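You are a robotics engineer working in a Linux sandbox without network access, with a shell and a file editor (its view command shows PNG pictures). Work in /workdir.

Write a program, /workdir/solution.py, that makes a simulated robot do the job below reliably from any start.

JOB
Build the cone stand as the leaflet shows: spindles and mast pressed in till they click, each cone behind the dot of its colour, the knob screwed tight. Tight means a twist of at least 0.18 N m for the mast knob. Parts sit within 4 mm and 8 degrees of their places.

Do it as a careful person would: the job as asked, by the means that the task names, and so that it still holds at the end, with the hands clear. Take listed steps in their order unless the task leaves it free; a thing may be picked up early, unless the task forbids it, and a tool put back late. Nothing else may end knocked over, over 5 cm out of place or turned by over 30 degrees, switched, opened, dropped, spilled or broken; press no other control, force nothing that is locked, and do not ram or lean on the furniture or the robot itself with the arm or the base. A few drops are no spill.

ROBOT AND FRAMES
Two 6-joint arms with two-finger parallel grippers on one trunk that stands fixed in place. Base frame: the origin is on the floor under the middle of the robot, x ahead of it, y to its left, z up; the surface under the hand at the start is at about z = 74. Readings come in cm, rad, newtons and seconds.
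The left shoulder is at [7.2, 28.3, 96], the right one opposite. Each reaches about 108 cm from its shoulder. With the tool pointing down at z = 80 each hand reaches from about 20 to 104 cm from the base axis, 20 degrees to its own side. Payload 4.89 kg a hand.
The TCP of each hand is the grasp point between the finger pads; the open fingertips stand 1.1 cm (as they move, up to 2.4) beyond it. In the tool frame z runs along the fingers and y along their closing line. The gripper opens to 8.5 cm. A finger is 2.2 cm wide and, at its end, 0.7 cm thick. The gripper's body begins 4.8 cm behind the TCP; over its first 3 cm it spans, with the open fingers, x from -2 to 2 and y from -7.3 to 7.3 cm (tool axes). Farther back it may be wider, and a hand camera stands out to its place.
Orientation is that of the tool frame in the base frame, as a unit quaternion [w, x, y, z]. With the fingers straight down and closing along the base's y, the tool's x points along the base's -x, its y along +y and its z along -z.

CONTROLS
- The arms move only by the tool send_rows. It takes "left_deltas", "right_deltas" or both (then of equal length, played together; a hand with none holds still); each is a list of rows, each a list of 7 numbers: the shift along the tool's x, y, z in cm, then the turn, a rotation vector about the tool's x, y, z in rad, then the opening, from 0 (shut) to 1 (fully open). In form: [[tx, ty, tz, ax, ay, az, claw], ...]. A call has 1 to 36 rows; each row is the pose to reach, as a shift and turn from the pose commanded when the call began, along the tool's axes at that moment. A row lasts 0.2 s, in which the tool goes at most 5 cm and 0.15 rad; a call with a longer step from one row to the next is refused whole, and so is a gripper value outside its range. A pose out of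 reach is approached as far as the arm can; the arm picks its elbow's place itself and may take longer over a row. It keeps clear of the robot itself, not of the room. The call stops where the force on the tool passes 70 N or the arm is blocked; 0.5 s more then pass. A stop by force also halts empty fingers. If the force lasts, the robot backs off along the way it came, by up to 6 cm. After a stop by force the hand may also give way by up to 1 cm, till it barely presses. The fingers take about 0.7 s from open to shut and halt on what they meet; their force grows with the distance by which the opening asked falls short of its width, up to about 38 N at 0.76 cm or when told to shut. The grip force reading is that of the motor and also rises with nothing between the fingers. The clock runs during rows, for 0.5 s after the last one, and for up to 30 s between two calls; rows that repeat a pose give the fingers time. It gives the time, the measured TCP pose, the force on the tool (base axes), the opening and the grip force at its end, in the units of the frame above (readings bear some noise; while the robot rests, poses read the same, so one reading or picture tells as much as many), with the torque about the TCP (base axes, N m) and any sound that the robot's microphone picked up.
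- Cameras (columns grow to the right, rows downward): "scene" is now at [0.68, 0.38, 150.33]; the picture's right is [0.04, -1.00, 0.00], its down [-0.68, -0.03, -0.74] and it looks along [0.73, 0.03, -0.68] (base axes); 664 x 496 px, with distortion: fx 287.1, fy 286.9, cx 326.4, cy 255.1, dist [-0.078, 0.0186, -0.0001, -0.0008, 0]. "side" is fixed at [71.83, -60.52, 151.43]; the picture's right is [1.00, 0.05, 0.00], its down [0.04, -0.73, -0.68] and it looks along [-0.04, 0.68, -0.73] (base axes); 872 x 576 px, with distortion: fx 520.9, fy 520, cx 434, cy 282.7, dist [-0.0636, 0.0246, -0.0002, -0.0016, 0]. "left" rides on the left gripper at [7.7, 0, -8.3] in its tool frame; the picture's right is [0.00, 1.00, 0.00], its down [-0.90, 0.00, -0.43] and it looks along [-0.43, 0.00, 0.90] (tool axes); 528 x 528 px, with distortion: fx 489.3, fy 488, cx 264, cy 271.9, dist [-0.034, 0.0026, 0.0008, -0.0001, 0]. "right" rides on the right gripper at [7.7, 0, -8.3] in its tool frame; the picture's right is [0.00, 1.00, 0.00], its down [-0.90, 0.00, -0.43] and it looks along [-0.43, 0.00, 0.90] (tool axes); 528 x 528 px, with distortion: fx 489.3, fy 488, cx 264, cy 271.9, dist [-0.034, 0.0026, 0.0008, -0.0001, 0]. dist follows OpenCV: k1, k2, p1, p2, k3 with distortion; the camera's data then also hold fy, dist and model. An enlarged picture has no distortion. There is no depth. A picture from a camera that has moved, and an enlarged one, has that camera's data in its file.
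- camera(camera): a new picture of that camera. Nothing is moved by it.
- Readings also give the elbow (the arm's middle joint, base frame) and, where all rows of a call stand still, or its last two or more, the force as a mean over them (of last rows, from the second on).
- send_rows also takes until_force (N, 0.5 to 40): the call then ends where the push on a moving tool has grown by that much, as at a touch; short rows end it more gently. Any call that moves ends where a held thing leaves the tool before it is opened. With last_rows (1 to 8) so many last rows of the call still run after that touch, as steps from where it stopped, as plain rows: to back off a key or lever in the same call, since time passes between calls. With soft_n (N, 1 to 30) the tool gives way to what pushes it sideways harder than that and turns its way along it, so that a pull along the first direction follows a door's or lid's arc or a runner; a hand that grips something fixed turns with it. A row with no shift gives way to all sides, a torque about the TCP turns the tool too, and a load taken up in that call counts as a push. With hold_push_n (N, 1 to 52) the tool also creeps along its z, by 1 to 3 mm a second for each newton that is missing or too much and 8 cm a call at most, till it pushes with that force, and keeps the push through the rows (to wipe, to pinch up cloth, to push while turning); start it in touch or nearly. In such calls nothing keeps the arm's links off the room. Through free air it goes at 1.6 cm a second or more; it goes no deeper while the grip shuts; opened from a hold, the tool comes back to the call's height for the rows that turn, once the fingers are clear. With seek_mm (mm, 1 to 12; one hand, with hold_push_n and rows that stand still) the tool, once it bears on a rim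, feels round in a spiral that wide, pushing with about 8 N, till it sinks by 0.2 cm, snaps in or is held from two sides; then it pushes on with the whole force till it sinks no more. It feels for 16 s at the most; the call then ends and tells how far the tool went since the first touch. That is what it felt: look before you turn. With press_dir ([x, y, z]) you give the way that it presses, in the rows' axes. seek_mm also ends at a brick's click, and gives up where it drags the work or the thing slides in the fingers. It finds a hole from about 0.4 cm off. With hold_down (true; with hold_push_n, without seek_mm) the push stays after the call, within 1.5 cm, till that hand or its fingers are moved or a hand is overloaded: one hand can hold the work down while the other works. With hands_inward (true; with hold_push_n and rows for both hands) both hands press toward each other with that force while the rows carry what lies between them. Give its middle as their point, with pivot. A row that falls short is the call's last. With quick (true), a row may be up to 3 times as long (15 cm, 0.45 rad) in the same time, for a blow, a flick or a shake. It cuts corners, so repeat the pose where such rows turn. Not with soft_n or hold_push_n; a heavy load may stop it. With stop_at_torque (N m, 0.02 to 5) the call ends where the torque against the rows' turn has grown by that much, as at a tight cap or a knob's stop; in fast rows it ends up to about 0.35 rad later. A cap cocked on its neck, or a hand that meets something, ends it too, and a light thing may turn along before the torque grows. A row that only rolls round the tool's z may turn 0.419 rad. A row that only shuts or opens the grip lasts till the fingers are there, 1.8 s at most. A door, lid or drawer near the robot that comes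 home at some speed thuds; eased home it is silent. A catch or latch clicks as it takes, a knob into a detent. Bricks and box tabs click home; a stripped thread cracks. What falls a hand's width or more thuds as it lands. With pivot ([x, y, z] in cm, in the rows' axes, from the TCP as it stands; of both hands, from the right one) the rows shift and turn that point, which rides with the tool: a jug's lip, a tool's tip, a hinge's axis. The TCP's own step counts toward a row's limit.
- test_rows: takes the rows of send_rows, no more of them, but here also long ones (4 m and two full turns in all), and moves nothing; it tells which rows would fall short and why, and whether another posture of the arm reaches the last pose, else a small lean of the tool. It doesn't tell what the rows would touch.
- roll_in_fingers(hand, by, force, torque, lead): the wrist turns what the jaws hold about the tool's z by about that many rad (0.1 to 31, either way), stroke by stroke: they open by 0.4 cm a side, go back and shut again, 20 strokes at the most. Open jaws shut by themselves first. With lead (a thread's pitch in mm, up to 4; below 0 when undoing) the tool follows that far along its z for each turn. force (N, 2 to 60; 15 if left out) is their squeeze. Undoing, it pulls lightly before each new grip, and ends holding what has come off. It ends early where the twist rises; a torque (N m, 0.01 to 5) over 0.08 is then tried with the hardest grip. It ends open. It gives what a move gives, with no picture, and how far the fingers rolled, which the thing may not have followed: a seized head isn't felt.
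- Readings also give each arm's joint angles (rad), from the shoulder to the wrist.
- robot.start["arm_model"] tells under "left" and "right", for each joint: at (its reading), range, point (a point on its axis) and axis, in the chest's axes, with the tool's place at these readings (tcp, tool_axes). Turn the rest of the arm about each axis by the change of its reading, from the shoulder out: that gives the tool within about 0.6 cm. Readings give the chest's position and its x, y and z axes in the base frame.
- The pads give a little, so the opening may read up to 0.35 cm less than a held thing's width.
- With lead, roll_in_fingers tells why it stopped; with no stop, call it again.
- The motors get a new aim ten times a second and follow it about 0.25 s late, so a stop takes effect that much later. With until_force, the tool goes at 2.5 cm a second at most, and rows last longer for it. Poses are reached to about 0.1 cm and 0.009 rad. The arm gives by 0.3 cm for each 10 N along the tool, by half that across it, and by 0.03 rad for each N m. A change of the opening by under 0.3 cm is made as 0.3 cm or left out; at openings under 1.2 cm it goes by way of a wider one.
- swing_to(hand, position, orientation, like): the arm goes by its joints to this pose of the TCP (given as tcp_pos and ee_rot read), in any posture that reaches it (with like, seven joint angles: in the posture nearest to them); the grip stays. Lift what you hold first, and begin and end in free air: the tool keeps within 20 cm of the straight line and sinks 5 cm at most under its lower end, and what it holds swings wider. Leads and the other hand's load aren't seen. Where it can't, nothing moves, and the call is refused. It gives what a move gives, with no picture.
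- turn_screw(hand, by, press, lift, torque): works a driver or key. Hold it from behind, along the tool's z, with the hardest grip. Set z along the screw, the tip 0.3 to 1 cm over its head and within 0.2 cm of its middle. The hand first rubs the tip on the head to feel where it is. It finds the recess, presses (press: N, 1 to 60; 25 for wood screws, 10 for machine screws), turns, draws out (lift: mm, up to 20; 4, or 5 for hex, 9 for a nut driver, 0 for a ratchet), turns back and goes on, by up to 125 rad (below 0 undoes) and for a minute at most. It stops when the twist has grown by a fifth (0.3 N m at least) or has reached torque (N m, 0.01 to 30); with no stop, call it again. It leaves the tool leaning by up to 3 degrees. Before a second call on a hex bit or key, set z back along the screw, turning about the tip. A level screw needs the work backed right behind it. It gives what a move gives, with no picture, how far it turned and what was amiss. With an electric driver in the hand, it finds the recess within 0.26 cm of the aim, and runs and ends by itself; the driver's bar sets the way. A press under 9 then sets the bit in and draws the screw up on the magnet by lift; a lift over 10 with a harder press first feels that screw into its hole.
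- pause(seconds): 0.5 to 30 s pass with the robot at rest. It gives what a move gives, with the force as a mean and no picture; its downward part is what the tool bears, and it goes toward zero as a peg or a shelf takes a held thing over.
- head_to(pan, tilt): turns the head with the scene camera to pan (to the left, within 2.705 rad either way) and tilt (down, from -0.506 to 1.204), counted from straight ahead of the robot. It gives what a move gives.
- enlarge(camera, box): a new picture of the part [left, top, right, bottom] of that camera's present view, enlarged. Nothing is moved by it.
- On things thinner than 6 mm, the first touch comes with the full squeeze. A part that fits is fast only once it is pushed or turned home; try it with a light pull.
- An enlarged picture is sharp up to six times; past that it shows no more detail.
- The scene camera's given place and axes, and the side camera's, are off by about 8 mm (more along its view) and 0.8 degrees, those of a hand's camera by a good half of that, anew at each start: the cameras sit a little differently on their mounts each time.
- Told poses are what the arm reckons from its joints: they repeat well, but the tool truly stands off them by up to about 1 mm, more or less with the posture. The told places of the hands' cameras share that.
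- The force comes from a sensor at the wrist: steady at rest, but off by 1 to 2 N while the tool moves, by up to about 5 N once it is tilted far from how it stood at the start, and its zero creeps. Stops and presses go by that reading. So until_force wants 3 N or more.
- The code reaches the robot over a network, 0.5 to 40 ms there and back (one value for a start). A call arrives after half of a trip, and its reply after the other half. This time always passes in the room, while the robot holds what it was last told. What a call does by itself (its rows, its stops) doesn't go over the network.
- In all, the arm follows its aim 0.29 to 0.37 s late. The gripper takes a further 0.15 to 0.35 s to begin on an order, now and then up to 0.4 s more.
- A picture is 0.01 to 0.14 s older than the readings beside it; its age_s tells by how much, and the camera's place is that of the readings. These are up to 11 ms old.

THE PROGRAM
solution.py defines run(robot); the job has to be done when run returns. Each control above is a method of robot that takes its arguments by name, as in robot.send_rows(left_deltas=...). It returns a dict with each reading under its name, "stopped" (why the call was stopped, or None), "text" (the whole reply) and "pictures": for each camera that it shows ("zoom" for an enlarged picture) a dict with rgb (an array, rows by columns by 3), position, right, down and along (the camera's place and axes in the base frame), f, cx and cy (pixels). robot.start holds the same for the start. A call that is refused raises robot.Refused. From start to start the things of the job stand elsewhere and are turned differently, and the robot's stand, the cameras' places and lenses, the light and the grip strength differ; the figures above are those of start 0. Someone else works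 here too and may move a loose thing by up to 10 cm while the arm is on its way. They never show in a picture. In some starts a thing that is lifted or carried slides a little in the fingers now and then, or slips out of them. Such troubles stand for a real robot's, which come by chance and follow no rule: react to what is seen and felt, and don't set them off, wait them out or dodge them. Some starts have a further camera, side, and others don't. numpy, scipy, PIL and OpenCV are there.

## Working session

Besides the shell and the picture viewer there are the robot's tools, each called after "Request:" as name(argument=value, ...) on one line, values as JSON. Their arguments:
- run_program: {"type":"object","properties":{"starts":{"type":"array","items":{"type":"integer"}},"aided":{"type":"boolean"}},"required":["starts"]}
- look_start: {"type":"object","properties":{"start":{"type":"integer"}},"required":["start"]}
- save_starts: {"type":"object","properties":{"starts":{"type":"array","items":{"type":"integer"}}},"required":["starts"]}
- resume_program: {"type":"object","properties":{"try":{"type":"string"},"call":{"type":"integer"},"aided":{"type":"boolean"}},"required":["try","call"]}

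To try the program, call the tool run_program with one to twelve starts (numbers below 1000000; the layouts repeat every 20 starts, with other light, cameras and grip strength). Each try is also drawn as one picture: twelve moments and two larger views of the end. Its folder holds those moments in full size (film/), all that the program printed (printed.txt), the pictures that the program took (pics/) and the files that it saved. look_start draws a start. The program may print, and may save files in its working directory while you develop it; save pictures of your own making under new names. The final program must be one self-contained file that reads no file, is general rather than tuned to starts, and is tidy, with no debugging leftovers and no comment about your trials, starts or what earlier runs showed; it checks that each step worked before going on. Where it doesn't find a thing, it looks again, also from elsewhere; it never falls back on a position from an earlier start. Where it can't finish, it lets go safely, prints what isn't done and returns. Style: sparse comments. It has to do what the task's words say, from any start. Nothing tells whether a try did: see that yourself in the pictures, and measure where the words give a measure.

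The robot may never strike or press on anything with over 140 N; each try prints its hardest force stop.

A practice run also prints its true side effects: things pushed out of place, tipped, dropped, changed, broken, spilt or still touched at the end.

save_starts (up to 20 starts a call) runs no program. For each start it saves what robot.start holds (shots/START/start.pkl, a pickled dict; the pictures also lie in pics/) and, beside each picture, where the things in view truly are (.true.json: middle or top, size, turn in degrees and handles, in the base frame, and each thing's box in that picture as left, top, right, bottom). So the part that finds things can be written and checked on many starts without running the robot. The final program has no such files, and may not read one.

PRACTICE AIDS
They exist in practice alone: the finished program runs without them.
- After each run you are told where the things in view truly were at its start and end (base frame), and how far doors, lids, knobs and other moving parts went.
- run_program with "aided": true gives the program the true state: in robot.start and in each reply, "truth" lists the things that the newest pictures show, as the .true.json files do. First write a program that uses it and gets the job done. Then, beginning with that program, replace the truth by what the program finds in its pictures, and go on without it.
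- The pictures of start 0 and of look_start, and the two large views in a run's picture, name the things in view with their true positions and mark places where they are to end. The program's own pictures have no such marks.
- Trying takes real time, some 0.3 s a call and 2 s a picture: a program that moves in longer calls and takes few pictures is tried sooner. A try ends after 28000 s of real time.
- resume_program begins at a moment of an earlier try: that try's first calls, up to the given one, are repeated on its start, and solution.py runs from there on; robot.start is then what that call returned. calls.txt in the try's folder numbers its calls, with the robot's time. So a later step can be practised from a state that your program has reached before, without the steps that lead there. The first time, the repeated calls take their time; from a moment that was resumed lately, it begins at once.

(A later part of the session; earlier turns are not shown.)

```bash
cd /workdir && cat src/e_table.py src/b_shapes.py
```

```text
# Obstacles and grips

CELL, CORNER, CELLS = 0.25, np.array([20., -85.]), np.array([420, 680])
THIN_TRAY, THICK_TRAY = 0.85, 1.7


def cells(points):
    index = np.clip(np.rint((points[..., :2] - CORNER) / CELL).astype(int), 0, CELLS - 1)
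    return index[..., 0], index[..., 1]


def disc(radius):
    return cv2.getStructuringElement(cv2.MORPH_ELLIPSE, (2 * round(radius / CELL) + 1,) * 2)


class Table:
    """Where the mat is bare, where something flat lies on it, and where the leaflet rises."""

    def __init__(self, views, base):
        self.z = base.p[2]
        self.points = np.dstack([np.moveaxis(np.indices(CELLS), 0, -1) * CELL + CORNER, np.full(CELLS, self.z)])
        self.seen, self.mat, self.white = np.zeros((3, *CELLS))
        self.under_base = BASE.contains(base.local(self.points), 0.8)
        self.thickness, self.covered, self.top = np.full(CELLS, THICK_TRAY), None, None
        self.add(views)

        paper = self.covered & (self.white > 0.5 * self.seen) & ~BASE.contains(base.local(self.points), 1.5)
        paper = cv2.morphologyEx(cv2.morphologyEx(np.uint8(paper), cv2.MORPH_OPEN, disc(0.5)), cv2.MORPH_CLOSE, disc(2))
        labels = ndimage.label(paper)[0]
        paper = (labels > 0) & (np.bincount(labels.ravel())[labels] * CELL ** 2 > 120)
        behind = np.maximum.accumulate(paper, 0).cumsum(0) * CELL
        self.leaflet = np.where(behind > 0, np.minimum(1 + 1.8 * behind, 27), 0)

    def add(self, views):
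        for view in views:
            pixels = view.project(self.points)
            shown = view.framed(pixels) & (sample(view.past_fingers(), pixels) > 0.5)
            smooth = cv2.medianBlur(np.uint8(view.mask('mat')), 7)
            self.seen += shown
            self.mat += shown & (sample(smooth, pixels) > 0)
            self.white += shown & (sample(view.mask('white'), pixels) > 0.5)
        covered = np.uint8((self.mat <= np.minimum(0.15 * self.seen, 1)) & ~self.under_base)
        covered = cv2.morphologyEx(covered, cv2.MORPH_CLOSE, disc(0.25))
        self.covered = (covered & cv2.dilate(cv2.morphologyEx(covered, cv2.MORPH_OPEN, disc(2)), disc(1))) > 0
        bare = cv2.morphologyEx(np.uint8(self.mat > 0.5 * self.seen), cv2.MORPH_OPEN, disc(1.5))
        self.top = cv2.dilate(cv2.fillConvexPoly(bare, cv2.convexHull(cv2.findNonZero(bare)), 1), disc(2))

    @property
    def barred(self):
        """Above 0 where no part can be: behind the leaflet's foot and off the table."""
        return np.where(self.top, self.leaflet, np.inf)

    def mark_thin(self, spots):
        """Takes what lies round these spots for the thin tray."""
        for spot in spots:
            self.thickness[norm((self.points - spot) * FLAT) < 12] = THIN_TRAY

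    def heights(self, floor=0.):
        """Flat things count as high as a tray, unless a part that rests on one at height floor shows them lower."""
        flat = np.minimum(self.thickness, floor - self.z) if floor > self.z + 0.4 else self.thickness
        return np.float32(self.z + np.maximum(self.covered * flat, self.leaflet))


class Relief:
    """The height of all that is in the way, widened by a few margins."""
    MARGINS = 0, 0.25, 0.75, 1.5, 2.75

    def __init__(self, heights, bodies):
        for shape, pose in bodies:
            skin = pose.place(shape.skin)
            np.maximum.at(heights, cells(skin), skin[:, 2])
        self.layers = np.dstack([cv2.dilate(heights, disc(margin)) for margin in self.MARGINS])

    def depth(self, points):
        return (self.layers[cells(points)] - points[:, 2:]).max(0)

    def gaps(self, points, margin):
        return points[:, 2] - self.layers[(*cells(points), self.MARGINS.index(margin))]

    def clearance(self, points, margin):
        return self.gaps(points, margin).min()


def rate(hand, kind, pose, grip, tool, relief, extra_play=0.):
    """The cost of gripping or letting go of a part at this pose, and the lift that keeps the fingers off the ground."""
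    lean = angle_between(tool.axis, -UP)
    if lean > 1.3 or abs(tool.R[2, 1]) > 0.3 or hand.headroom(tool) < 2:
        return np.inf, 0
    spare, roll = hand.spare_reach(tool.raised(max(kind.entry, 4) + 1.5)), abs(hand.roll(tool))
    if spare < 0.7 or roll > ROLL_LIMIT - 0.3 * lean:
        return np.inf, 0
    depth = relief.depth(hand.body(tool, fingers(grip.width, grip.opening)))
    lift = max(0, depth[0] + 0.1)
    overlap = grip.depth * np.cos(lean) + 1.1 * np.sin(lean) + 0.15 * kind.width - 0.45
    if lift > (kind.play if pose.axis[2] > 0.9 else max(overlap, kind.play)) + extra_play:
        return np.inf, 0
    crowding = np.clip(depth[1:] - lift, 0, 0.5) @ [16, 8, 3, 0.8]
    strain = 0.25 * max(0, 3 - spare) + 0.01 * norm(tool.p - hand.shoulder) + 0.15 * roll
    return crowding + 2 * lift + 5 * lean + 20 * abs(tool.R[2, 1]) + strain, lift


def ways_to_take(hands, part, grips, relief):
    """The grips that have room, the best first: each as its cost, the hand, the grip and the part's turn."""
    ways, poses = [], [part.pose @ turned for turned in part.kind.alike]
    for hand, grip in itertools.product(hands, grips):
        costs = []
        for pose in poses:
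            tool = pose @ grip.pose
            tried = sum(norm(tool.p - old.p) < 1.5 and abs(tool.R[:, 1] @ old.R[:, 1]) > 0.85
                        for old in part.tried_grips)
            costs.append(rate(hand, part.kind, pose, grip, tool, relief, 0.08)[0] + 3 * tried)
        lever = norm((part.pose.place(grip.point) - part.middle) * FLAT)
        foot_unseen = angle_between(unit((grip.pose @ MOUNT).inverse().p), UP) > 0.42
        cost = min(costs) + 0.4 * lever + 3.5 * (grip.opening - grip.width < 1.5) + 2 * foot_unseen
        if cost < np.inf:
            ways.append((cost, hand, grip, part.kind.alike[int(np.argmin(costs))]))
    return sorted(ways, key=first)


def best_release(hand, kind, grip, hold, goals, relief, screwing=False):
    """The cost of the best of these goals, and its number. Screwing wants an upright tool that is wound back."""
    costs, back = [], hold.inverse()
    for goal in goals:
        tool = goal @ back
        cost = rate(hand, kind, goal, grip, tool, relief, 0.4)[0]
        if screwing:
            cost += 2 * (ROLL_LIMIT - hand.roll(tool)) if angle_between(tool.axis, -UP) < 0.1 else np.inf
        costs.append(cost)
    return min(costs), int(np.argmin(costs))


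def best_way(ways, kind, goals, relief, screwing=False):
    """Of the ways to take a part, the one that also suits one of the goals best, or None."""
    least, best = np.inf, None
    for cost, hand, grip, turned in ways:
        if cost + 0.8 < least:
            cost += best_release(hand, kind, grip, grip.pose.inverse(), goals, relief, screwing)[0]
            if cost < least:
                least, best = cost, (hand, grip, turned)
    return best


# Shapes. Each part's origin is the middle of its foot, with z along its axis.

def circle(radius, z, count):
    angle = (np.arange(count) + 0.5) * 2 * np.pi / count
    return np.c_[radius * np.cos(angle), radius * np.sin(angle), np.full(count, z)]


def line(start, end, spacing):
    count = int(np.clip(norm(end - start) / spacing, 3, 20))
    share = (np.arange(count) + 0.5) / count
    return start + share[:, None] * (end - start), np.tile(unit(end - start), (count, 1))


class Drum:
    """An upright frustum; with no height, a circle drawn on a face."""

    def __init__(self, low, high, radius, top_radius=None, at=(0, 0), rims=(0, 1)):
        self.z, self.r, self.at = (low, high), (radius, top_radius or radius), np.r_[at, 0.]
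        self.solid = high > low
        self.rims = rims if self.solid else (0,)

    def gap(self, points):
        z = points[..., 2]
        out = np.hypot(points[..., 0] - self.at[0], points[..., 1] - self.at[1])
        return np.maximum(out - np.interp(z, self.z, self.r), np.maximum(self.z[0] - z, z - self.z[1]))

    def edges(self, eye):
        for k in self.rims:
            rim = circle(self.r[k], self.z[k], int(16 + 10 * self.r[k]))
            yield rim + self.at, unit(np.cross(UP, rim))
        x, y, z = eye - self.at
        if self.z[1] - self.z[0] > 0.5:
            slope = np.diff(self.r)[0] / np.diff(self.z)[0]
            cosine = (self.r[0] + slope * (z - self.z[0])) / max(np.hypot(x, y), 1e-6)
            for side in (-1, 1) if abs(cosine) < 1 else ():
                out = spin(np.arctan2(y, x) + side * np.arccos(cosine))[:, 0]
                yield line(*(self.at + r * out + h * UP for h, r in zip(self.z, self.r)), 0.3)

    def skin(self, spacing):
        rings = [(r, self.z[1]) for r in np.arange(0, self.r[1], spacing)]
        rings += np.linspace(*zip(self.r, self.z), int(np.diff(self.z)[0] / spacing) + 2).tolist()
        return np.vstack([circle(r, z, int(7 * r / spacing) + 1) for r, z in rings]) + self.at

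    def probes(self, margin):
        heights = np.interp([0.2, 0.5, 0.8], [0, 1], self.z)
        radii = np.interp(heights, self.z, self.r)
        radii = radii + margin if margin else radii * 0.6
        return np.vstack([circle(r, z, 6) for r, z in zip(radii, heights)]) + self.at


class Block:
    """An upright box; with no height, a rectangle drawn on a face."""

    def __init__(self, low, high, length, width=None, at=(0, 0)):
        self.half = np.array([length, width or length, high - low]) / 2
        self.middle, self.solid = np.r_[at, (low + high) / 2], high > low

    def gap(self, points):
        out = np.abs(points - self.middle) - self.half
        return np.maximum(np.maximum(out[..., 0], out[..., 1]), out[..., 2])

    def edges(self, eye):
        corners = np.unique(list(itertools.product(*zip(-self.half, self.half))), axis=0)
        for start, end in itertools.combinations(corners, 2):
            if np.count_nonzero(start - end) == 1 and norm(start - end) > 0.5:
                yield line(self.middle + start, self.middle + end, 0.35)

    def skin(self, spacing):
        axes = [np.linspace(-h, h, int(2 * h / spacing) + 2) for h in self.half]
        points = np.stack(np.meshgrid(*axes), -1).reshape(-1, 3) + self.middle
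        return points[self.gap(points) > -1e-6]

    def probes(self, margin):
        shares = np.array([s for s in itertools.product((-1, -0.4, 0.4, 1), (-1, 1), (-0.4, 0.6))])
        shares[:, 1] *= 1 if margin else np.sign(shares[:, 0] ** 2 - 0.5) * 0.3 + 0.7
        shares = shares if self.half[0] >= self.half[1] else shares[:, [1, 0, 2]]
        return self.middle + shares * (self.half + FLAT * (margin or -0.3 * np.sqrt(self.half.min())))


class Shape:
    """A union of drums and blocks; the first is the body that has the colour."""

    def __init__(self, *pieces, colour=None, spacing=0.3):
        self.pieces, self.colour = pieces, colour
        self.core, self.halo = pieces[0].probes(0), pieces[0].probes(0.9)
        self.solids = [piece for piece in pieces if piece.solid]
        self.skin = np.vstack([piece.skin(spacing) for piece in self.solids])
        self.bounds = self.skin.min(0), self.skin.max(0)
        self.middle = np.mean(self.bounds, 0)
        self.radius = norm(self.skin - self.middle).max() + 0.1

    def colour_at(self, pose):
        """Polished metal mirrors what is round it while it stands, and the ceiling when it lies."""
        return 'white' if self.colour == 'metal' and pose.axis[2] < 0.9 else self.colour

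    def edges(self, eye):
        return [np.vstack(column) for column in zip(*(e for piece in self.pieces for e in piece.edges(eye)))]

    def contains(self, points, margin):
        inside = np.ones(points.shape[:-1], bool)
        for k in range(3):
            inside &= np.abs(points[..., k] - self.middle[k]) < self.bounds[1][k] - self.middle[k] + margin
        inside[inside] = np.min([piece.gap(points[inside]) for piece in self.solids], 0) < margin
        return inside


class Group:
    """Shapes fixed to one another."""

    def __init__(self, members):
        self.members = members
        skin = np.vstack([pose.place(shape.skin) for shape, pose in members])
        self.middle = (skin.min(0) + skin.max(0)) / 2
        self.radius = norm(skin - self.middle).max()

    def edges(self, eye):
        found = [(pose, *shape.edges(pose.local(eye))) for shape, pose in self.members]
        return np.vstack([pose.place(p) for pose, p, _ in found]), np.vstack([t @ pose.R.T for pose, _, t in found])

    def contains(self, points, margin):
        return np.any([shape.contains(pose.local(points), margin) for shape, pose in self.members], 0)


class Squeezed:
    """A soft shape, scaled along its axes."""

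    def __init__(self, shape, scale):
        self.shape, self.scale, self.middle, self.radius = shape, np.array(scale), shape.middle, shape.radius

    def edges(self, eye):
        return [vectors * self.scale for vectors in self.shape.edges(eye / self.scale)]

    def contains(self, points, margin):
        return self.shape.contains(points / self.scale, margin)


FULL_OPENING = 8.5
PALM = Shape(Block(-8, -5.3, 4, 14.6), Drum(-16, -8, 4.2), Block(-11.8, -7.7, 17, 4, at=(2.4, 0)), spacing=0.9)
TOP_TILTS = np.arange(-3, 4) * 0.15
ALL_TILTS = np.arange(-19, 21) * np.pi / 20


def fingertip(width):
    """How far the fingertips stand beyond the TCP."""
    return 1.1 + 0.91 * (np.sqrt(5.715 ** 2 - (width / 2 - 0.45) ** 2) - 4.27)


@functools.lru_cache(maxsize=64)
def fingers(width, opening):
    """The room that the fingers take on their way between two openings."""
    tip, sweep, pieces = fingertip(width), (opening - width) / 2, []
    for side in -1, 1:
        for low, high, breadth, thickness in ((tip - 0.6, tip, 2.2, 0.7), (tip - 4, tip - 0.6, 2.2, 1.45),
                                              (-4.8, tip - 3.9, 3.6, 3.1)):
            pieces.append(Block(low, high, breadth, thickness + sweep, at=(0, side * (width + sweep + thickness) / 2)))
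    return Shape(*pieces, spacing=0.5)


class Grip:
    """The tool's pose in a part's frame that puts a point of the part at some depth between the fingers."""

    def __init__(self, point, R, width, depth, room):
        self.point, self.width, self.depth, self.on_axis = point, width, depth, not point[:2].any()
        self.opening = min(width + room, FULL_OPENING)
        self.pose = Pose(point - R[:, 2] * (fingertip(width) - depth), R)

    def fits(self, width):
        return abs(width - self.width) < 0.35 + 0.08 * min(self.width, 4)


class Kind:
    """A kind of part. Heights count from its foot.

    bands: the heights at which it can be gripped, the usual one first, each with its width there
    depth, play: how far behind the fingertips that height lies, and how much higher it may be held
    entry: how far above its seat it meets what it goes onto or into
    sides: in how many turns about its axis it is alike
    rests: the tilts of its axis at which it can lie when it has fallen
    handles: points off its axis by which it can be shifted, each with its width there along x
    held: its shape as it shows in the hand
    pusher: the opening with which the fingertips bear on its top"""

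    def __init__(self, name, shape, bands, depth, play, entry, sides=24, rests=(), handles=(), held=None, pusher=0.,
                 squeeze=0., clicks=False):
        self.name, self.shape, self.held, self.length = name, shape, held or shape, shape.bounds[1][2]
        self.bands, self.width, self.depth, self.play, self.entry = bands, bands[0][1], depth, play, entry
        self.sides, self.alike, self.rests, self.handles = sides, turns(sides), rests, handles
        self.pusher, self.squeeze, self.clicks = pusher, squeeze, clicks

    def resting(self, tilt):
        """Its pose on the origin at this tilt."""
        skin = self.shape.skin @ pitch(tilt).T
        return Pose(-(pitch(tilt) @ self.shape.middle) * FLAT - skin[:, 2].min() * UP, pitch(tilt))

    def stances(self, z, tilt):
        """The poses that look different in which it rests at height z with this tilt."""
        headings = turns(int(14 * self.shape.radius) + 8)
        if abs(np.sin(tilt)) < 0.01:
            headings = {1: headings, 4: turns(12)[:3]}.get(self.sides, turns(1))
        return [heading.raised(z) @ self.resting(tilt) for heading in headings]

    def approaches(self, tilts):
        return [turned.R @ DOWN @ pitch(tilt) for turned in turns(2 if self.sides == 1 else 1) for tilt in tilts]

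    def grips(self, upright):
        """Grips from above, or for a fallen part from any side and, if it is round and short, by its two ends."""
        bands, tilts = (self.bands[:1], TOP_TILTS) if upright else (self.bands, ALL_TILTS)
        grips = [Grip(height * UP, R, width, self.depth, room)
                 for (height, width), R, room in itertools.product(bands, self.approaches(tilts), (1.7, 0.9))]
        grips += [Grip(np.array(point), spin(np.pi / 2) @ R, width, 0.4, 1.7)
                  for (point, width), R in itertools.product(self.handles, self.approaches(tilts)) if not upright]
        if not upright and self.sides > 4 and self.rests and self.length < FULL_OPENING - 0.2:
            grips += [Grip(self.shape.middle + [0, aside, 0], pitch(np.pi / 2) @ spin(twist), self.length, 0.5, 1)
                      for aside in (-0.9, -0.5, 0, 0.5, 0.9) for twist in (np.pi / 2, -np.pi / 2)]
        return [grip for grip in grips if not PALM.contains(grip.pose.local(self.shape.skin), 0.3).any()]

    def pushes(self):
        return [Grip(self.length * UP, R, self.pusher, 0, 0) for R in self.approaches(TOP_TILTS)]

    def drags(self):
        """The shut fingers on its side."""
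        return [Grip(np.array([width / 2, 0, height]), pitch(-np.pi / 2) @ twist.R, 0, 0, 0)
                for (height, width), twist in itertools.product(self.bands, turns(4))]


PLATE, SOCKET_TOP, SHOULDER, CONE_TOP = 1.6, 5.6, 15.0, 10.7
HOLES = [(u, -1.4) for u in (-7.5, 0, 7.5)]
DOTS = [(u, -5.2) for u in (-7.5, 0, 7.5)]
SOCKET = (0, 3.9)
CONE_COLOURS = 'red', 'yellow', 'blue'

BASE = Shape(Block(0, PLATE, 23, 12), Block(PLATE, SOCKET_TOP, 3, at=SOCKET),
             Block(SOCKET_TOP, SOCKET_TOP, 1.45, at=SOCKET),
             *(Drum(PLATE, PLATE, 0.43, at=hole) for hole in HOLES),
             *(Drum(PLATE, PLATE, 0.55, at=dot) for dot in DOTS), colour='white')
BASE_MARKS = np.array([(*mark, PLATE) for mark in HOLES + DOTS] + [(*SOCKET, SOCKET_TOP)])

ROD = Drum(1.2, 7.75, 0.6, rims=(0,)), Drum(7.75, 8.2, 0.6, 0.42, rims=(1,))
SPINDLE = Kind('spindle', Shape(*ROD, Drum(0, 1.2, 0.4, rims=()), colour='white'),
               bands=[(6.7, 1.2), (4.6, 1.2), (2, 1.2)], depth=1, play=0.2, entry=1.2, rests=[np.pi / 2], clicks=True,
               held=Shape(*ROD, Drum(0.25, 1.2, 0.4, rims=(0,)), Drum(0, 0.25, 0.28, 0.4, rims=(0,))))
FELT = Shape(Drum(0, 0.6, 2.8, 2.77), Drum(0.6, 0.6, 0.66), colour='black')
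PAD = Kind('felt pad', FELT, bands=[(0.3, 5.4)], depth=0.8, play=0.7, entry=7, pusher=2.2, squeeze=5.05,
           held=Squeezed(FELT, [0.988, 0.92, 1]))
HOLDER = Kind('cone holder', Shape(Drum(0, 2.8, 1.55, 1.28, rims=(0,)), Drum(2.8, 3.1, 1.28, 1.15, rims=(1,)),
                                   Drum(3.1, 3.1, 0.655), Drum(0, 0, 0.655), colour='grey'),
              bands=[(1.5, 2.95)], depth=0.8, play=0.6, entry=6.4, rests=[1.667, np.pi], pusher=1.6)
CONES = {colour: Kind(f'{colour} cone',
                      Shape(Drum(0.35, 7.55, 2.6, 2.2, rims=(0,)), Drum(7.55, 7.85, 2.2, 2.05, rims=(1,)),
                            Drum(0, 0.35, 2.68, rims=(0,)), Drum(7.85, 8.5, 1.25, rims=(1,)), Drum(8.5, 8.5, 0.82),
                            colour=colour),
                      bands=[(6.6, 4.75), (4.3, 4.95), (2, 5.15)], depth=1, play=0.6, entry=6.4, rests=[1.635, np.pi])
         for colour in CONE_COLOURS}
MAST = Kind('mast', Shape(Block(0, SHOULDER, 1.38), Block(SHOULDER, 17.05, 0.98), Drum(17.05, 17.9, 0.28, rims=()),
                          Drum(17.9, 18.1, 0.28, 0.21, rims=(1,)), colour='metal'),
            bands=[(13.7, 1.4), (11, 1.4), (8.5, 1.4), (6, 1.4), (16.1, 1), (1.5, 1.4)], depth=1, play=0.2, entry=4,
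            sides=4, rests=[np.pi / 2], clicks=True)
GUIDE = Kind('thread guide', Shape(Block(0, 1.1, 1.6, 18, at=(5.25, 0)), Block(0, 1.1, 3.3, 1.58, at=(2.8, 0)),
                                   Block(0, 2.2, 2.36), Block(2.2, 2.2, 1.06), Block(0, 0, 1.06), colour='teal'),
             bands=[(1.3, 2.4)], depth=0.9, play=0.6, entry=3.1, sides=1, rests=[np.pi / 2, 2.92], pusher=1.3,
             handles=[((5.25, y, 0.55), 1.6) for y in (-7, -3.5, 3.5, 7)])
KNOB = Kind('knob', Shape(Drum(0.45, 1.6, 1.39, 1.37), Drum(0, 0.45, 0.83, rims=(0,)), Drum(1.6, 1.6, 0.335),
                          Drum(0, 0, 0.335), colour='black'),
            bands=[(1.05, 2.7)], depth=0.5, play=0.4, entry=0.9, rests=[np.pi / 2, np.pi])
KIT = {**dict.fromkeys(CONES.values(), 1), MAST: 1, PAD: 3, SPINDLE: 3, HOLDER: 3, GUIDE: 1, KNOB: 1}
STANDS = {PAD: Shape(Drum(-0.8, 0, 1.6)), MAST: Shape(Block(0, 2.7, 3))}
MAST_IN_STAND = Shape(*MAST.shape.pieces, *STANDS[MAST].pieces, colour='metal')


class Part:
    def __init__(self, kind):
        self.kind, self.shape = kind, kind.shape
        self.pose, self.seat, self.views = None, None, []
        self.last_seen, self.hunts, self.disturbed, self.tried_grips = None, 0, False, []

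    def lose(self, near):
        self.pose, self.views, self.last_seen, self.hunts, self.disturbed = None, [], near, 0, False

    @property
    def middle(self):
        return self.pose.place(self.shape.middle)

    @property
    def upright(self):
        return self.pose.axis[2] > 0.9

    @property
    def span(self):
        heights = self.pose.place(self.shape.skin)[:, 2]
        return heights.min(), heights.max()
```

```bash
cd /workdir && cat src/d_hand.py src/a_geometry.py; cat devtail.py | head -150; cat mk.py
```

```text
# The arms

ROLL_LIMIT = 2.8
LINK_SKIN = 6.5 * np.vstack([-UP, circle(0.7, -0.7, 6), circle(1, 0, 8)])


class Hand:
    def __init__(self, robot, side):
        self.robot, self.side, self.reply = robot, side, robot.start
        self.opening = min(self.width, FULL_OPENING)
        self.mount, self.mat_tone = MOUNT, None
        self.load, self.grip, self.hold = None, None, None
        self.sounds = []

        model = robot.start['arm_model'][side]
        joints, tcp = (np.array(model[key]) + robot.start['chest position'] for key in ('point', 'tcp'))
        across = np.array(model['axis'][1]) * np.sign(model['axis'][1][1])
        axis = np.array(model['tool_axes'])[:, 2]
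        self.shoulder = joints[0]
        self.links = norm(np.cross(joints[[3, 4]] - joints[[1, 3]], across))
        self.wrist_aside = (joints[5] - joints[0]) @ across
        self.wrist_ahead = (tcp - joints[5]) @ unit(np.cross(axis, across))
        self.tool_length = (tcp - joints[5]) @ axis
        self.home = Pose([42, 50 * np.sign(self.shoulder[1]), self.shoulder[2] + 13], DOWN)

    def read(self, name):
        return np.array(self.reply[f'{self.side}_{name}'], float)

    @property
    def pose(self):
        return Pose(self.read('tcp_pos'), Rotation.from_quat(np.roll(self.read('ee_rot'), -1)).as_matrix())

    @property
    def width(self):
        return float(self.read('gripper_width'))

    @property
    def clicked(self):
        return self.sounds[-1:] in (['snap'], ['click'])

    def carried(self, tool):
        return [(self.load.shape, tool @ self.hold)] if self.load else []

    def joints(self, pose):
        """The wrist's three joints for a tool pose, from the tool back, and the arm's heading."""
        wrist = pose.p - self.tool_length * pose.axis
        x, y, _ = wrist - self.shoulder
        heading = np.arctan2(y, x) - np.arcsin(self.wrist_aside / max(np.hypot(x, y), 15))
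        across = np.array([-np.sin(heading), np.cos(heading), 0])
        knuckle = wrist - self.wrist_ahead * unit(np.cross(pose.axis, across))
        return wrist, knuckle, knuckle - self.wrist_aside * across, heading

    def spare_reach(self, pose):
        return self.links.sum() - norm(self.joints(pose)[2] - self.shoulder)

    def headroom(self, pose):
        """How far the tool can sink before the wrist or the forearm comes near the table."""
        return min(joint[2] for joint in self.joints(pose)[:3]) - TABLE_MIDDLE[2] - 9.5

    def roll(self, pose):
        wrist, knuckle = self.joints(pose)[:2]
        x, y, _ = (knuckle - wrist) @ pose.R
        return np.arctan2(y, x)

    def within_reach(self, pose, spare=0.5):
        while (lack := spare - self.spare_reach(pose)) > 0:
            pose = pose.shifted(-(lack + 0.05) * unit((pose.p - self.shoulder) * FLAT))
        return pose

    def body(self, pose, jaws):
        """Points on the fingers, the gripper, the wrist and the forearm."""
        wrist, knuckle, end, _ = self.joints(pose)
        reach, (upper, fore) = end - self.shoulder, self.links
        along = min((upper ** 2 - fore ** 2) / (2 * norm(reach)) + norm(reach) / 2, upper)
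        upward = unit(UP - unit(reach) * unit(reach)[2])
        elbow = self.shoulder + along * unit(reach) + np.sqrt(upper ** 2 - along ** 2) * upward
        chain = [(wrist + 5 * pose.axis, wrist, 2), (wrist, knuckle, 4), (knuckle, end, 5), (end, elbow, 12)]
        links = (np.vstack([np.linspace(*link) for link in chain])[:, None] + LINK_SKIN).reshape(-1, 3)
        return np.vstack([pose.place(jaws.skin), pose.place(PALM.skin), links])

    def path(self, start, end):
        """Poses a row apart. The tool turns the way that keeps the wrist within its range."""
        ends = []
        for pose in start, end:
            lean = swing(-UP, pose.axis)
            level, heading = turn(-lean) @ pose.R @ DOWN, self.joints(pose)[3]
            ends.append(np.r_[pose.p, lean, heading + wrap(np.arctan2(level[1, 0], level[0, 0]) - heading)])
        change = ends[1] - ends[0]
        count = int(max(norm(change[:3]) / 3.5, (norm(change[3:6]) + abs(change[6])) / 0.135)) + 1
        states = np.linspace(*ends, count + 1)[1:]
        return [self.within_reach(Pose(s[:3], turn(s[3:6]) @ spin(s[6]) @ DOWN)) for s in states]

    def play(self, steps, openings, **options):
        rows = np.c_[np.array(steps, float), np.broadcast_to(openings, len(steps)) / FULL_OPENING]
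        try:
            self.reply = self.robot.send_rows(**{f'{self.side}_deltas': rows.tolist()}, **options)
        except self.robot.Refused as refusal:
            raise Trouble(f'a move was refused: {refusal}') from refusal

    def send(self, steps, openings=None, **options):
        """Plays steps, each a shift and a rotation vector in the tool's axes. Tells whether the call was stopped."""
        self.play(steps, self.opening if openings is None else openings, **options)
        for text in self.reply['text'].splitlines():
            if text.startswith('heard'):
                self.sounds += re.findall('snap|click|pop|crack', text)
        if re.search('leant on|something outside', self.reply['text']):
            self.play([np.r_[2.5 * UP @ self.pose.R, 0, 0, 0]] * 2, self.opening)
            raise Trouble(f'the {self.side} arm touched something')
        return self.reply['stopped'] is not None

    def follow(self, poses, **options):
        back = self.pose.inverse()
        steps = [back @ pose for pose in poses]
        return self.send([np.r_[step.p, rotvec(step.R)] for step in steps], **options)

    def go(self, goal):
        for _ in range(5):
            poses = self.path(self.pose, goal)
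            if self.follow(poses[:21] + poses[:21][-1:] * 2):
                raise Trouble(f'the {self.side} hand was stopped: {self.reply["stopped"]}')
            if len(poses) <= 21 and norm(self.pose.p - poses[-1].p) < 0.6:
                return
        raise Trouble(f'the {self.side} hand does not get where it should')

    def settle(self, goal, point=(0, 0, 0), within=0.08):
        """Goes to goal and corrects till the given point of the tool is where it should be."""
        for _ in range(3):
            error = goal.place(point) - self.pose.place(point)
            if norm(rotvec(goal.R @ self.pose.R.T)) > 0.011 or norm(error) > 1:
                self.go(goal)
            elif norm(error * [1, 1, 0.3]) > within:
                self.follow([self.pose.shifted(error)] * 3)
        if norm((goal.place(point) - self.pose.place(point)) * FLAT) > 0.4:
            raise Trouble(f'the {self.side} hand does not reach its aim')

    def rise(self, z):
        if self.pose.p[2] < z - 0.7:
            self.go(self.pose.at_height(z))

    def lower(self, z, force=5, gently=0.6):
        """Sinks straight to z, slowly over the last stretch, or till it touches. Gives how far it fell short."""
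        for _ in range(3):
            pose = self.pose
            drop = min(pose.p[2] - z, self.headroom(pose))
            if drop <= 0:
                break
            fast = max(drop - gently, 0)
            depths = np.r_[np.linspace(0, fast, int(np.ceil(fast / 2)) + 1)[1:],
                           np.linspace(fast, drop, int(np.ceil((drop - fast) / 0.15)) + 1)[1:], drop]
            self.follow([pose.raised(-depth) for depth in depths], until_force=force)
            if 'left the tool' not in (self.reply['stopped'] or '') or self.read('wrist_force')[2] > force / 2:
                break
        return self.pose.p[2] - z

    def press(self, force, rows=8, way=-UP, **options):
        self.send(np.zeros((rows, 6)), hold_push_n=force, press_dir=(way @ self.pose.R).tolist(), **options)

    def is_fast(self):
        """Pulls lightly, and tells whether the held part stays where it is."""
        z = self.pose.p[2]
        self.press(3.5, rows=5, way=UP)
        return self.pose.p[2] - z < 0.7

    def roll_by(self, angle, **options):
        angles = np.linspace(0, angle, int(abs(angle) / 0.41) + 2)
        self.send([(0, 0, 0, 0, 0, a) for a in [*angles[1:], angle]], **options)

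    def set_opening(self, opening):
        if opening != self.opening:
            self.opening = opening
            for _ in range(3):
                if not self.send(np.zeros((1, 6))):
                    break

    def squeeze(self, opening):
        """Closes slowly on a soft part, which a quick grip would bounce off."""
        start, self.opening = self.opening, opening
        for openings in np.linspace(start, opening, 8)[[*range(1, 8), 7, 7]], [opening] * 2:
            self.send(np.zeros((len(openings), 6)), openings)

    def look(self):
        view = View(self, self.robot.camera(camera=self.side)['pictures'][self.side])
        green = (view.tones[..., 0] < -0.1) & (view.tones[..., 1] < 0.1)
        if self.mat_tone is None and green.any():
            self.mat_tone = np.median(view.tones[green], 0)
        return view
"""Builds the cone stand as its leaflet shows. Lengths are in cm, angles in rad."""
import contextlib
import functools
import itertools
import re

import cv2
import numpy as np
from scipy import ndimage
from scipy.optimize import least_squares
from scipy.spatial.transform import Rotation

UP = np.array([0., 0., 1.])
FLAT = np.array([1., 1., 0.])
DOWN = np.diag([-1., 1., -1.])
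TABLE_MIDDLE = np.array([70., 0, 74])


class Trouble(Exception):
    """A step went wrong and may be tried again."""


class BaseMoved(Trouble):
    pass


class GiveUp(Trouble):
    pass


def turn(vector):
    return Rotation.from_rotvec(vector).as_matrix()


def rotvec(matrix):
    return Rotation.from_matrix(matrix).as_rotvec()


def spin(angle):
    return turn([0, 0, angle])


def pitch(angle):
    return turn([0, angle, 0])


def norm(vectors):
    return np.linalg.norm(vectors, axis=-1)


def unit(vectors):
    return vectors / (norm(vectors)[..., None] + 1e-12)


def wrap(angle):
    return (angle + np.pi) % (2 * np.pi) - np.pi


def swing(start, end):
    """The shortest rotation vector between two directions."""
    axis = np.cross(start, end)
    return unit(axis) * np.arctan2(norm(axis), start @ end)


def angle_between(first, second):
    return np.arccos(np.clip(first @ second, -1, 1))


def first(items):
    return items[0]


class Pose:
    def __init__(self, p=(0, 0, 0), R=np.eye(3)):
        self.p, self.R = np.array(p, float), R

    def __matmul__(self, other):
        return Pose(self.place(other.p), self.R @ other.R)

    @property
    def axis(self):
        return self.R[:, 2]

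    def inverse(self):
        return Pose(-self.p @ self.R, self.R.T)

    def place(self, points):
        return np.asarray(points) @ self.R.T + self.p

    def local(self, points):
        return (points - self.p) @ self.R

    def shifted(self, shift):
        return Pose(self.p + shift, self.R)

    def turned(self, twist, pivot):
        return Pose(pivot, turn(twist)) @ self.shifted(-pivot)

    def raised(self, height):
        return self.shifted(height * UP)

    def at_height(self, z):
        return self.raised(z - self.p[2])


def turns(count):
    return [Pose(R=spin(2 * np.pi * k / count)) for k in range(count)]


# ---- development wrapper
import pickle, time, sys, traceback
np.set_printoptions(precision=2, suppress=True, linewidth=250)
LOG = open('log.txt', 'w') if 'QUIET' not in globals() else sys.stdout
REC, NOW = [], [0, 0]
def log(*a): print('%3d %5.1f' % (len(REC), NOW[0]), *a, file=LOG, flush=True)
def pp(p): return 'None' if p is None else '%s ax%s yaw%.0f' % (p.p, p.axis, np.degrees(np.arctan2(p.R[1, 0], p.R[0, 0])))
class Spy:
    def __init__(s, robot): s.r, s.start, s.Refused = robot, robot.start, robot.Refused
    def camera(s, **k):
        r = s.r.camera(**k); q = dict(r); q['pictures'] = {c: {a: b for a, b in p.items() if a != 'rgb'} for c, p in r['pictures'].items()}
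        REC.append(('camera', k, q)); log('  cam', k['camera'], sum(e[0] == 'camera' for e in REC) - 1); return r
    def __getattr__(s, name):
        def call(**k):
            if NOW[0] > globals().get('CAP', 1500): raise SystemError('time cap')
            r = getattr(s.r, name)(**k); REC.append((name, k, {a: b for a, b in r.items() if a != 'pictures'})); NOW[0] = r.get('t', NOW[0])
            side = 'left' if 'left_deltas' in k or k.get('hand') == 'left' else 'right'
            extra = [l for l in r['text'].split('\n') if l and not l.startswith(('t:', 'left_', 'right_', 'chest', 'head', 'left joints', 'right joints'))]
            rows = k.get(side + '_deltas', [[]])
            log('  mv', side[0], len(rows), np.array(rows[-1]), *['%s=%s' % (a, b) for a, b in k.items() if 'deltas' not in a and a != 'press_dir'], '->', np.array(r[side + '_tcp_pos']), 'F', np.array(r[side + '_wrist_force']), 'Tz', r[side + '_torque'][2], 'w', r[side + '_gripper_width'], *[e[:170] for e in extra])
            return r
        return call
def _wrap(cls, name, show=None):
    f = getattr(cls, name)
    def g(self, *a, **k):
        t = time.process_time()
        try: r = f(self, *a, **k)
        except Trouble as e:
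            if not hasattr(e, 'logged'): e.logged = 1; log('!!', name, type(e).__name__, e); print('%.0f' % NOW[0], name, e)
            raise
        if show: log(name, show(self, r, *a), '(%.1fs)' % (time.process_time() - t))
        return r
    setattr(cls, name, g)
FITS = []
_fit = fit
def fit(shape, guess, views, *a, **k):
    s = _fit(shape, guess, views, *a, **k); FITS.append((shape, guess, None, s)); del FITS[:-40]; return s
def ms(n): return np.array([f[3].match for f in FITS[-n:]])
def ws(n): return np.array([f[3].worst for f in FITS[-n:]])
B, S = Builder, Scene
NAMES = {'cone holder': 'cone holder', 'mast': 'square mast', 'knob': 'mast knob'}
def truth_near(name, point):
    T = sum([e[2].get('truth') or [] for e in REC if e[0] == 'camera'][-2:], [])
    T = [t for t in T if t['name'] == ('embroidery cone' if name.endswith(' cone') else NAMES.get(name, name))]
    if not T: return ''
    t = min(T[::-1], key=lambda t: norm(t['centre'] - point))
    return 'ERR%s tilt%s yaw%s' % (point - t['centre'], t['tilt'], t['yaw'])
_fs = follow_slide
def follow_slide(*a):
    del FITS[:]; s = _fs(*a); sc = np.array([(f[3].match + f[3].worst) / 2 for f in FITS])
    FS[:] = ['%.2f/%.2f n%d first%.2f best%.2f' % (s.match, s.worst, len(sc), sc[0], sc.max())]; return s
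FS = ['']
def held_log(s, r, h, v):
    return 'hold %s %s %s' % (pp(h.hold), FS[0], truth_near(h.load.kind.name, (v.tool @ h.hold).place(h.load.shape.middle)))
def gp(g): return 'z%.1f tilt%.2f w%.1f/%.1f' % (g.point[2], angle_between(g.pose.axis, -UP), g.width, g.opening)
_wrap(S, 'find', lambda s, r, kind, *a: (kind.name, [pp(p.pose) + (' ' + truth_near(kind.name, p.middle) if p.pose else '') for p in s.parts if p.kind is kind and p.seat is None]))
_wrap(S, 'find_base', lambda s, r, *a: (r, pp(s.base)))
_wrap(B, 'calibrate', lambda s, r, h: (h.side, len(r), h.mount.p - MOUNT.p, pp(s.scene.base)))
_wrap(S, 'track_base', lambda s, r, *a: '%s m%s w%s' % (pp(r), ms(1), ws(1)))
_wrap(S, 'examine', lambda s, r, p, v: '%s %s m%s w%s tint%.2f %s' % (p.kind.name, pp(p.pose), ms(2), ws(2), tint(p.shape, p.pose, v[0]), truth_near(p.kind.name, p.middle)))
_wrap(B, 'ways_to_take', lambda s, r, p: (p.kind.name, len(r), r and round(r[0][0], 1)))
_take = B.approach
def take(s, p, h, g, t): log('plan', p.kind.name, h.side, gp(g), pp(p.pose @ t @ g.pose)); return _take(s, p, h, g, t)
B.approach = take
_wrap(B, 'take', lambda s, r, p, h, *a: 'hold %s w%.2f' % (pp(h.hold), h.width))
_wrap(B, 'check_hold', held_log)
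_wrap(B, 'insert', lambda s, r, h, goal, n: '%s try%d left%.2f %s' % (r, n, (h.pose @ h.hold).p[2] - goal.p[2], h.sounds))
_wrap(B, 'sits', lambda s, r, h, p, seat: '%s m%s w%s off%s' % (r, ms(1), ws(1), FITS[-1][3].pose.place(p.shape.middle) - FITS[-1][1].place(p.shape.middle)))
_wrap(B, 'finish', lambda s, r, p, *a: '==== DONE ' + p.kind.name)
for n in 'tighten', 'move_aside', 'uncover', 'drag': _wrap(B, n, lambda s, r, *a: r)
_wrap(Hand, 'is_fast', lambda s, r: r)
for n in 'screw', 'hunt', 'recover', 'survey', 'push_home', 'make_room', 'refind_base', 'set_down': _wrap(B, n, lambda *a: 'ok')
_wrap(B, 'advance')
_run = run
def run(robot):
    t = time.time()
    try: _run(Spy(robot))
    except BaseException: log(traceback.format_exc()); raise
    finally:
        if 'QUIET' not in globals(): pickle.dump((robot.start, REC), open('rec.pkl', 'wb'))
        log('real %.0f cpu %.0f rss %d' % (time.time() - t, time.process_time(), __import__('resource').getrusage(0).ru_maxrss // 1024))
import glob,sys
s=''.join(open(f).read() for f in sorted(glob.glob('/workdir/src/*.py')))
if 'final' not in sys.argv:
    s+=open('/workdir/devtail.py').read()
    for a in sys.argv[1:]:
        if a.startswith('only='): s+='\n_st=B.fill\nB.fill=lambda s,p: _st(s,p) if p[0][0] in (%s,) else None\n'%a[5:]
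        if a.startswith('add='): s+=open('/workdir/'+a[4:]).read()
open('/workdir/solution.py','w').write(s); compile(s,'solution.py','exec'); print(s.count('\n'),'lines')
```

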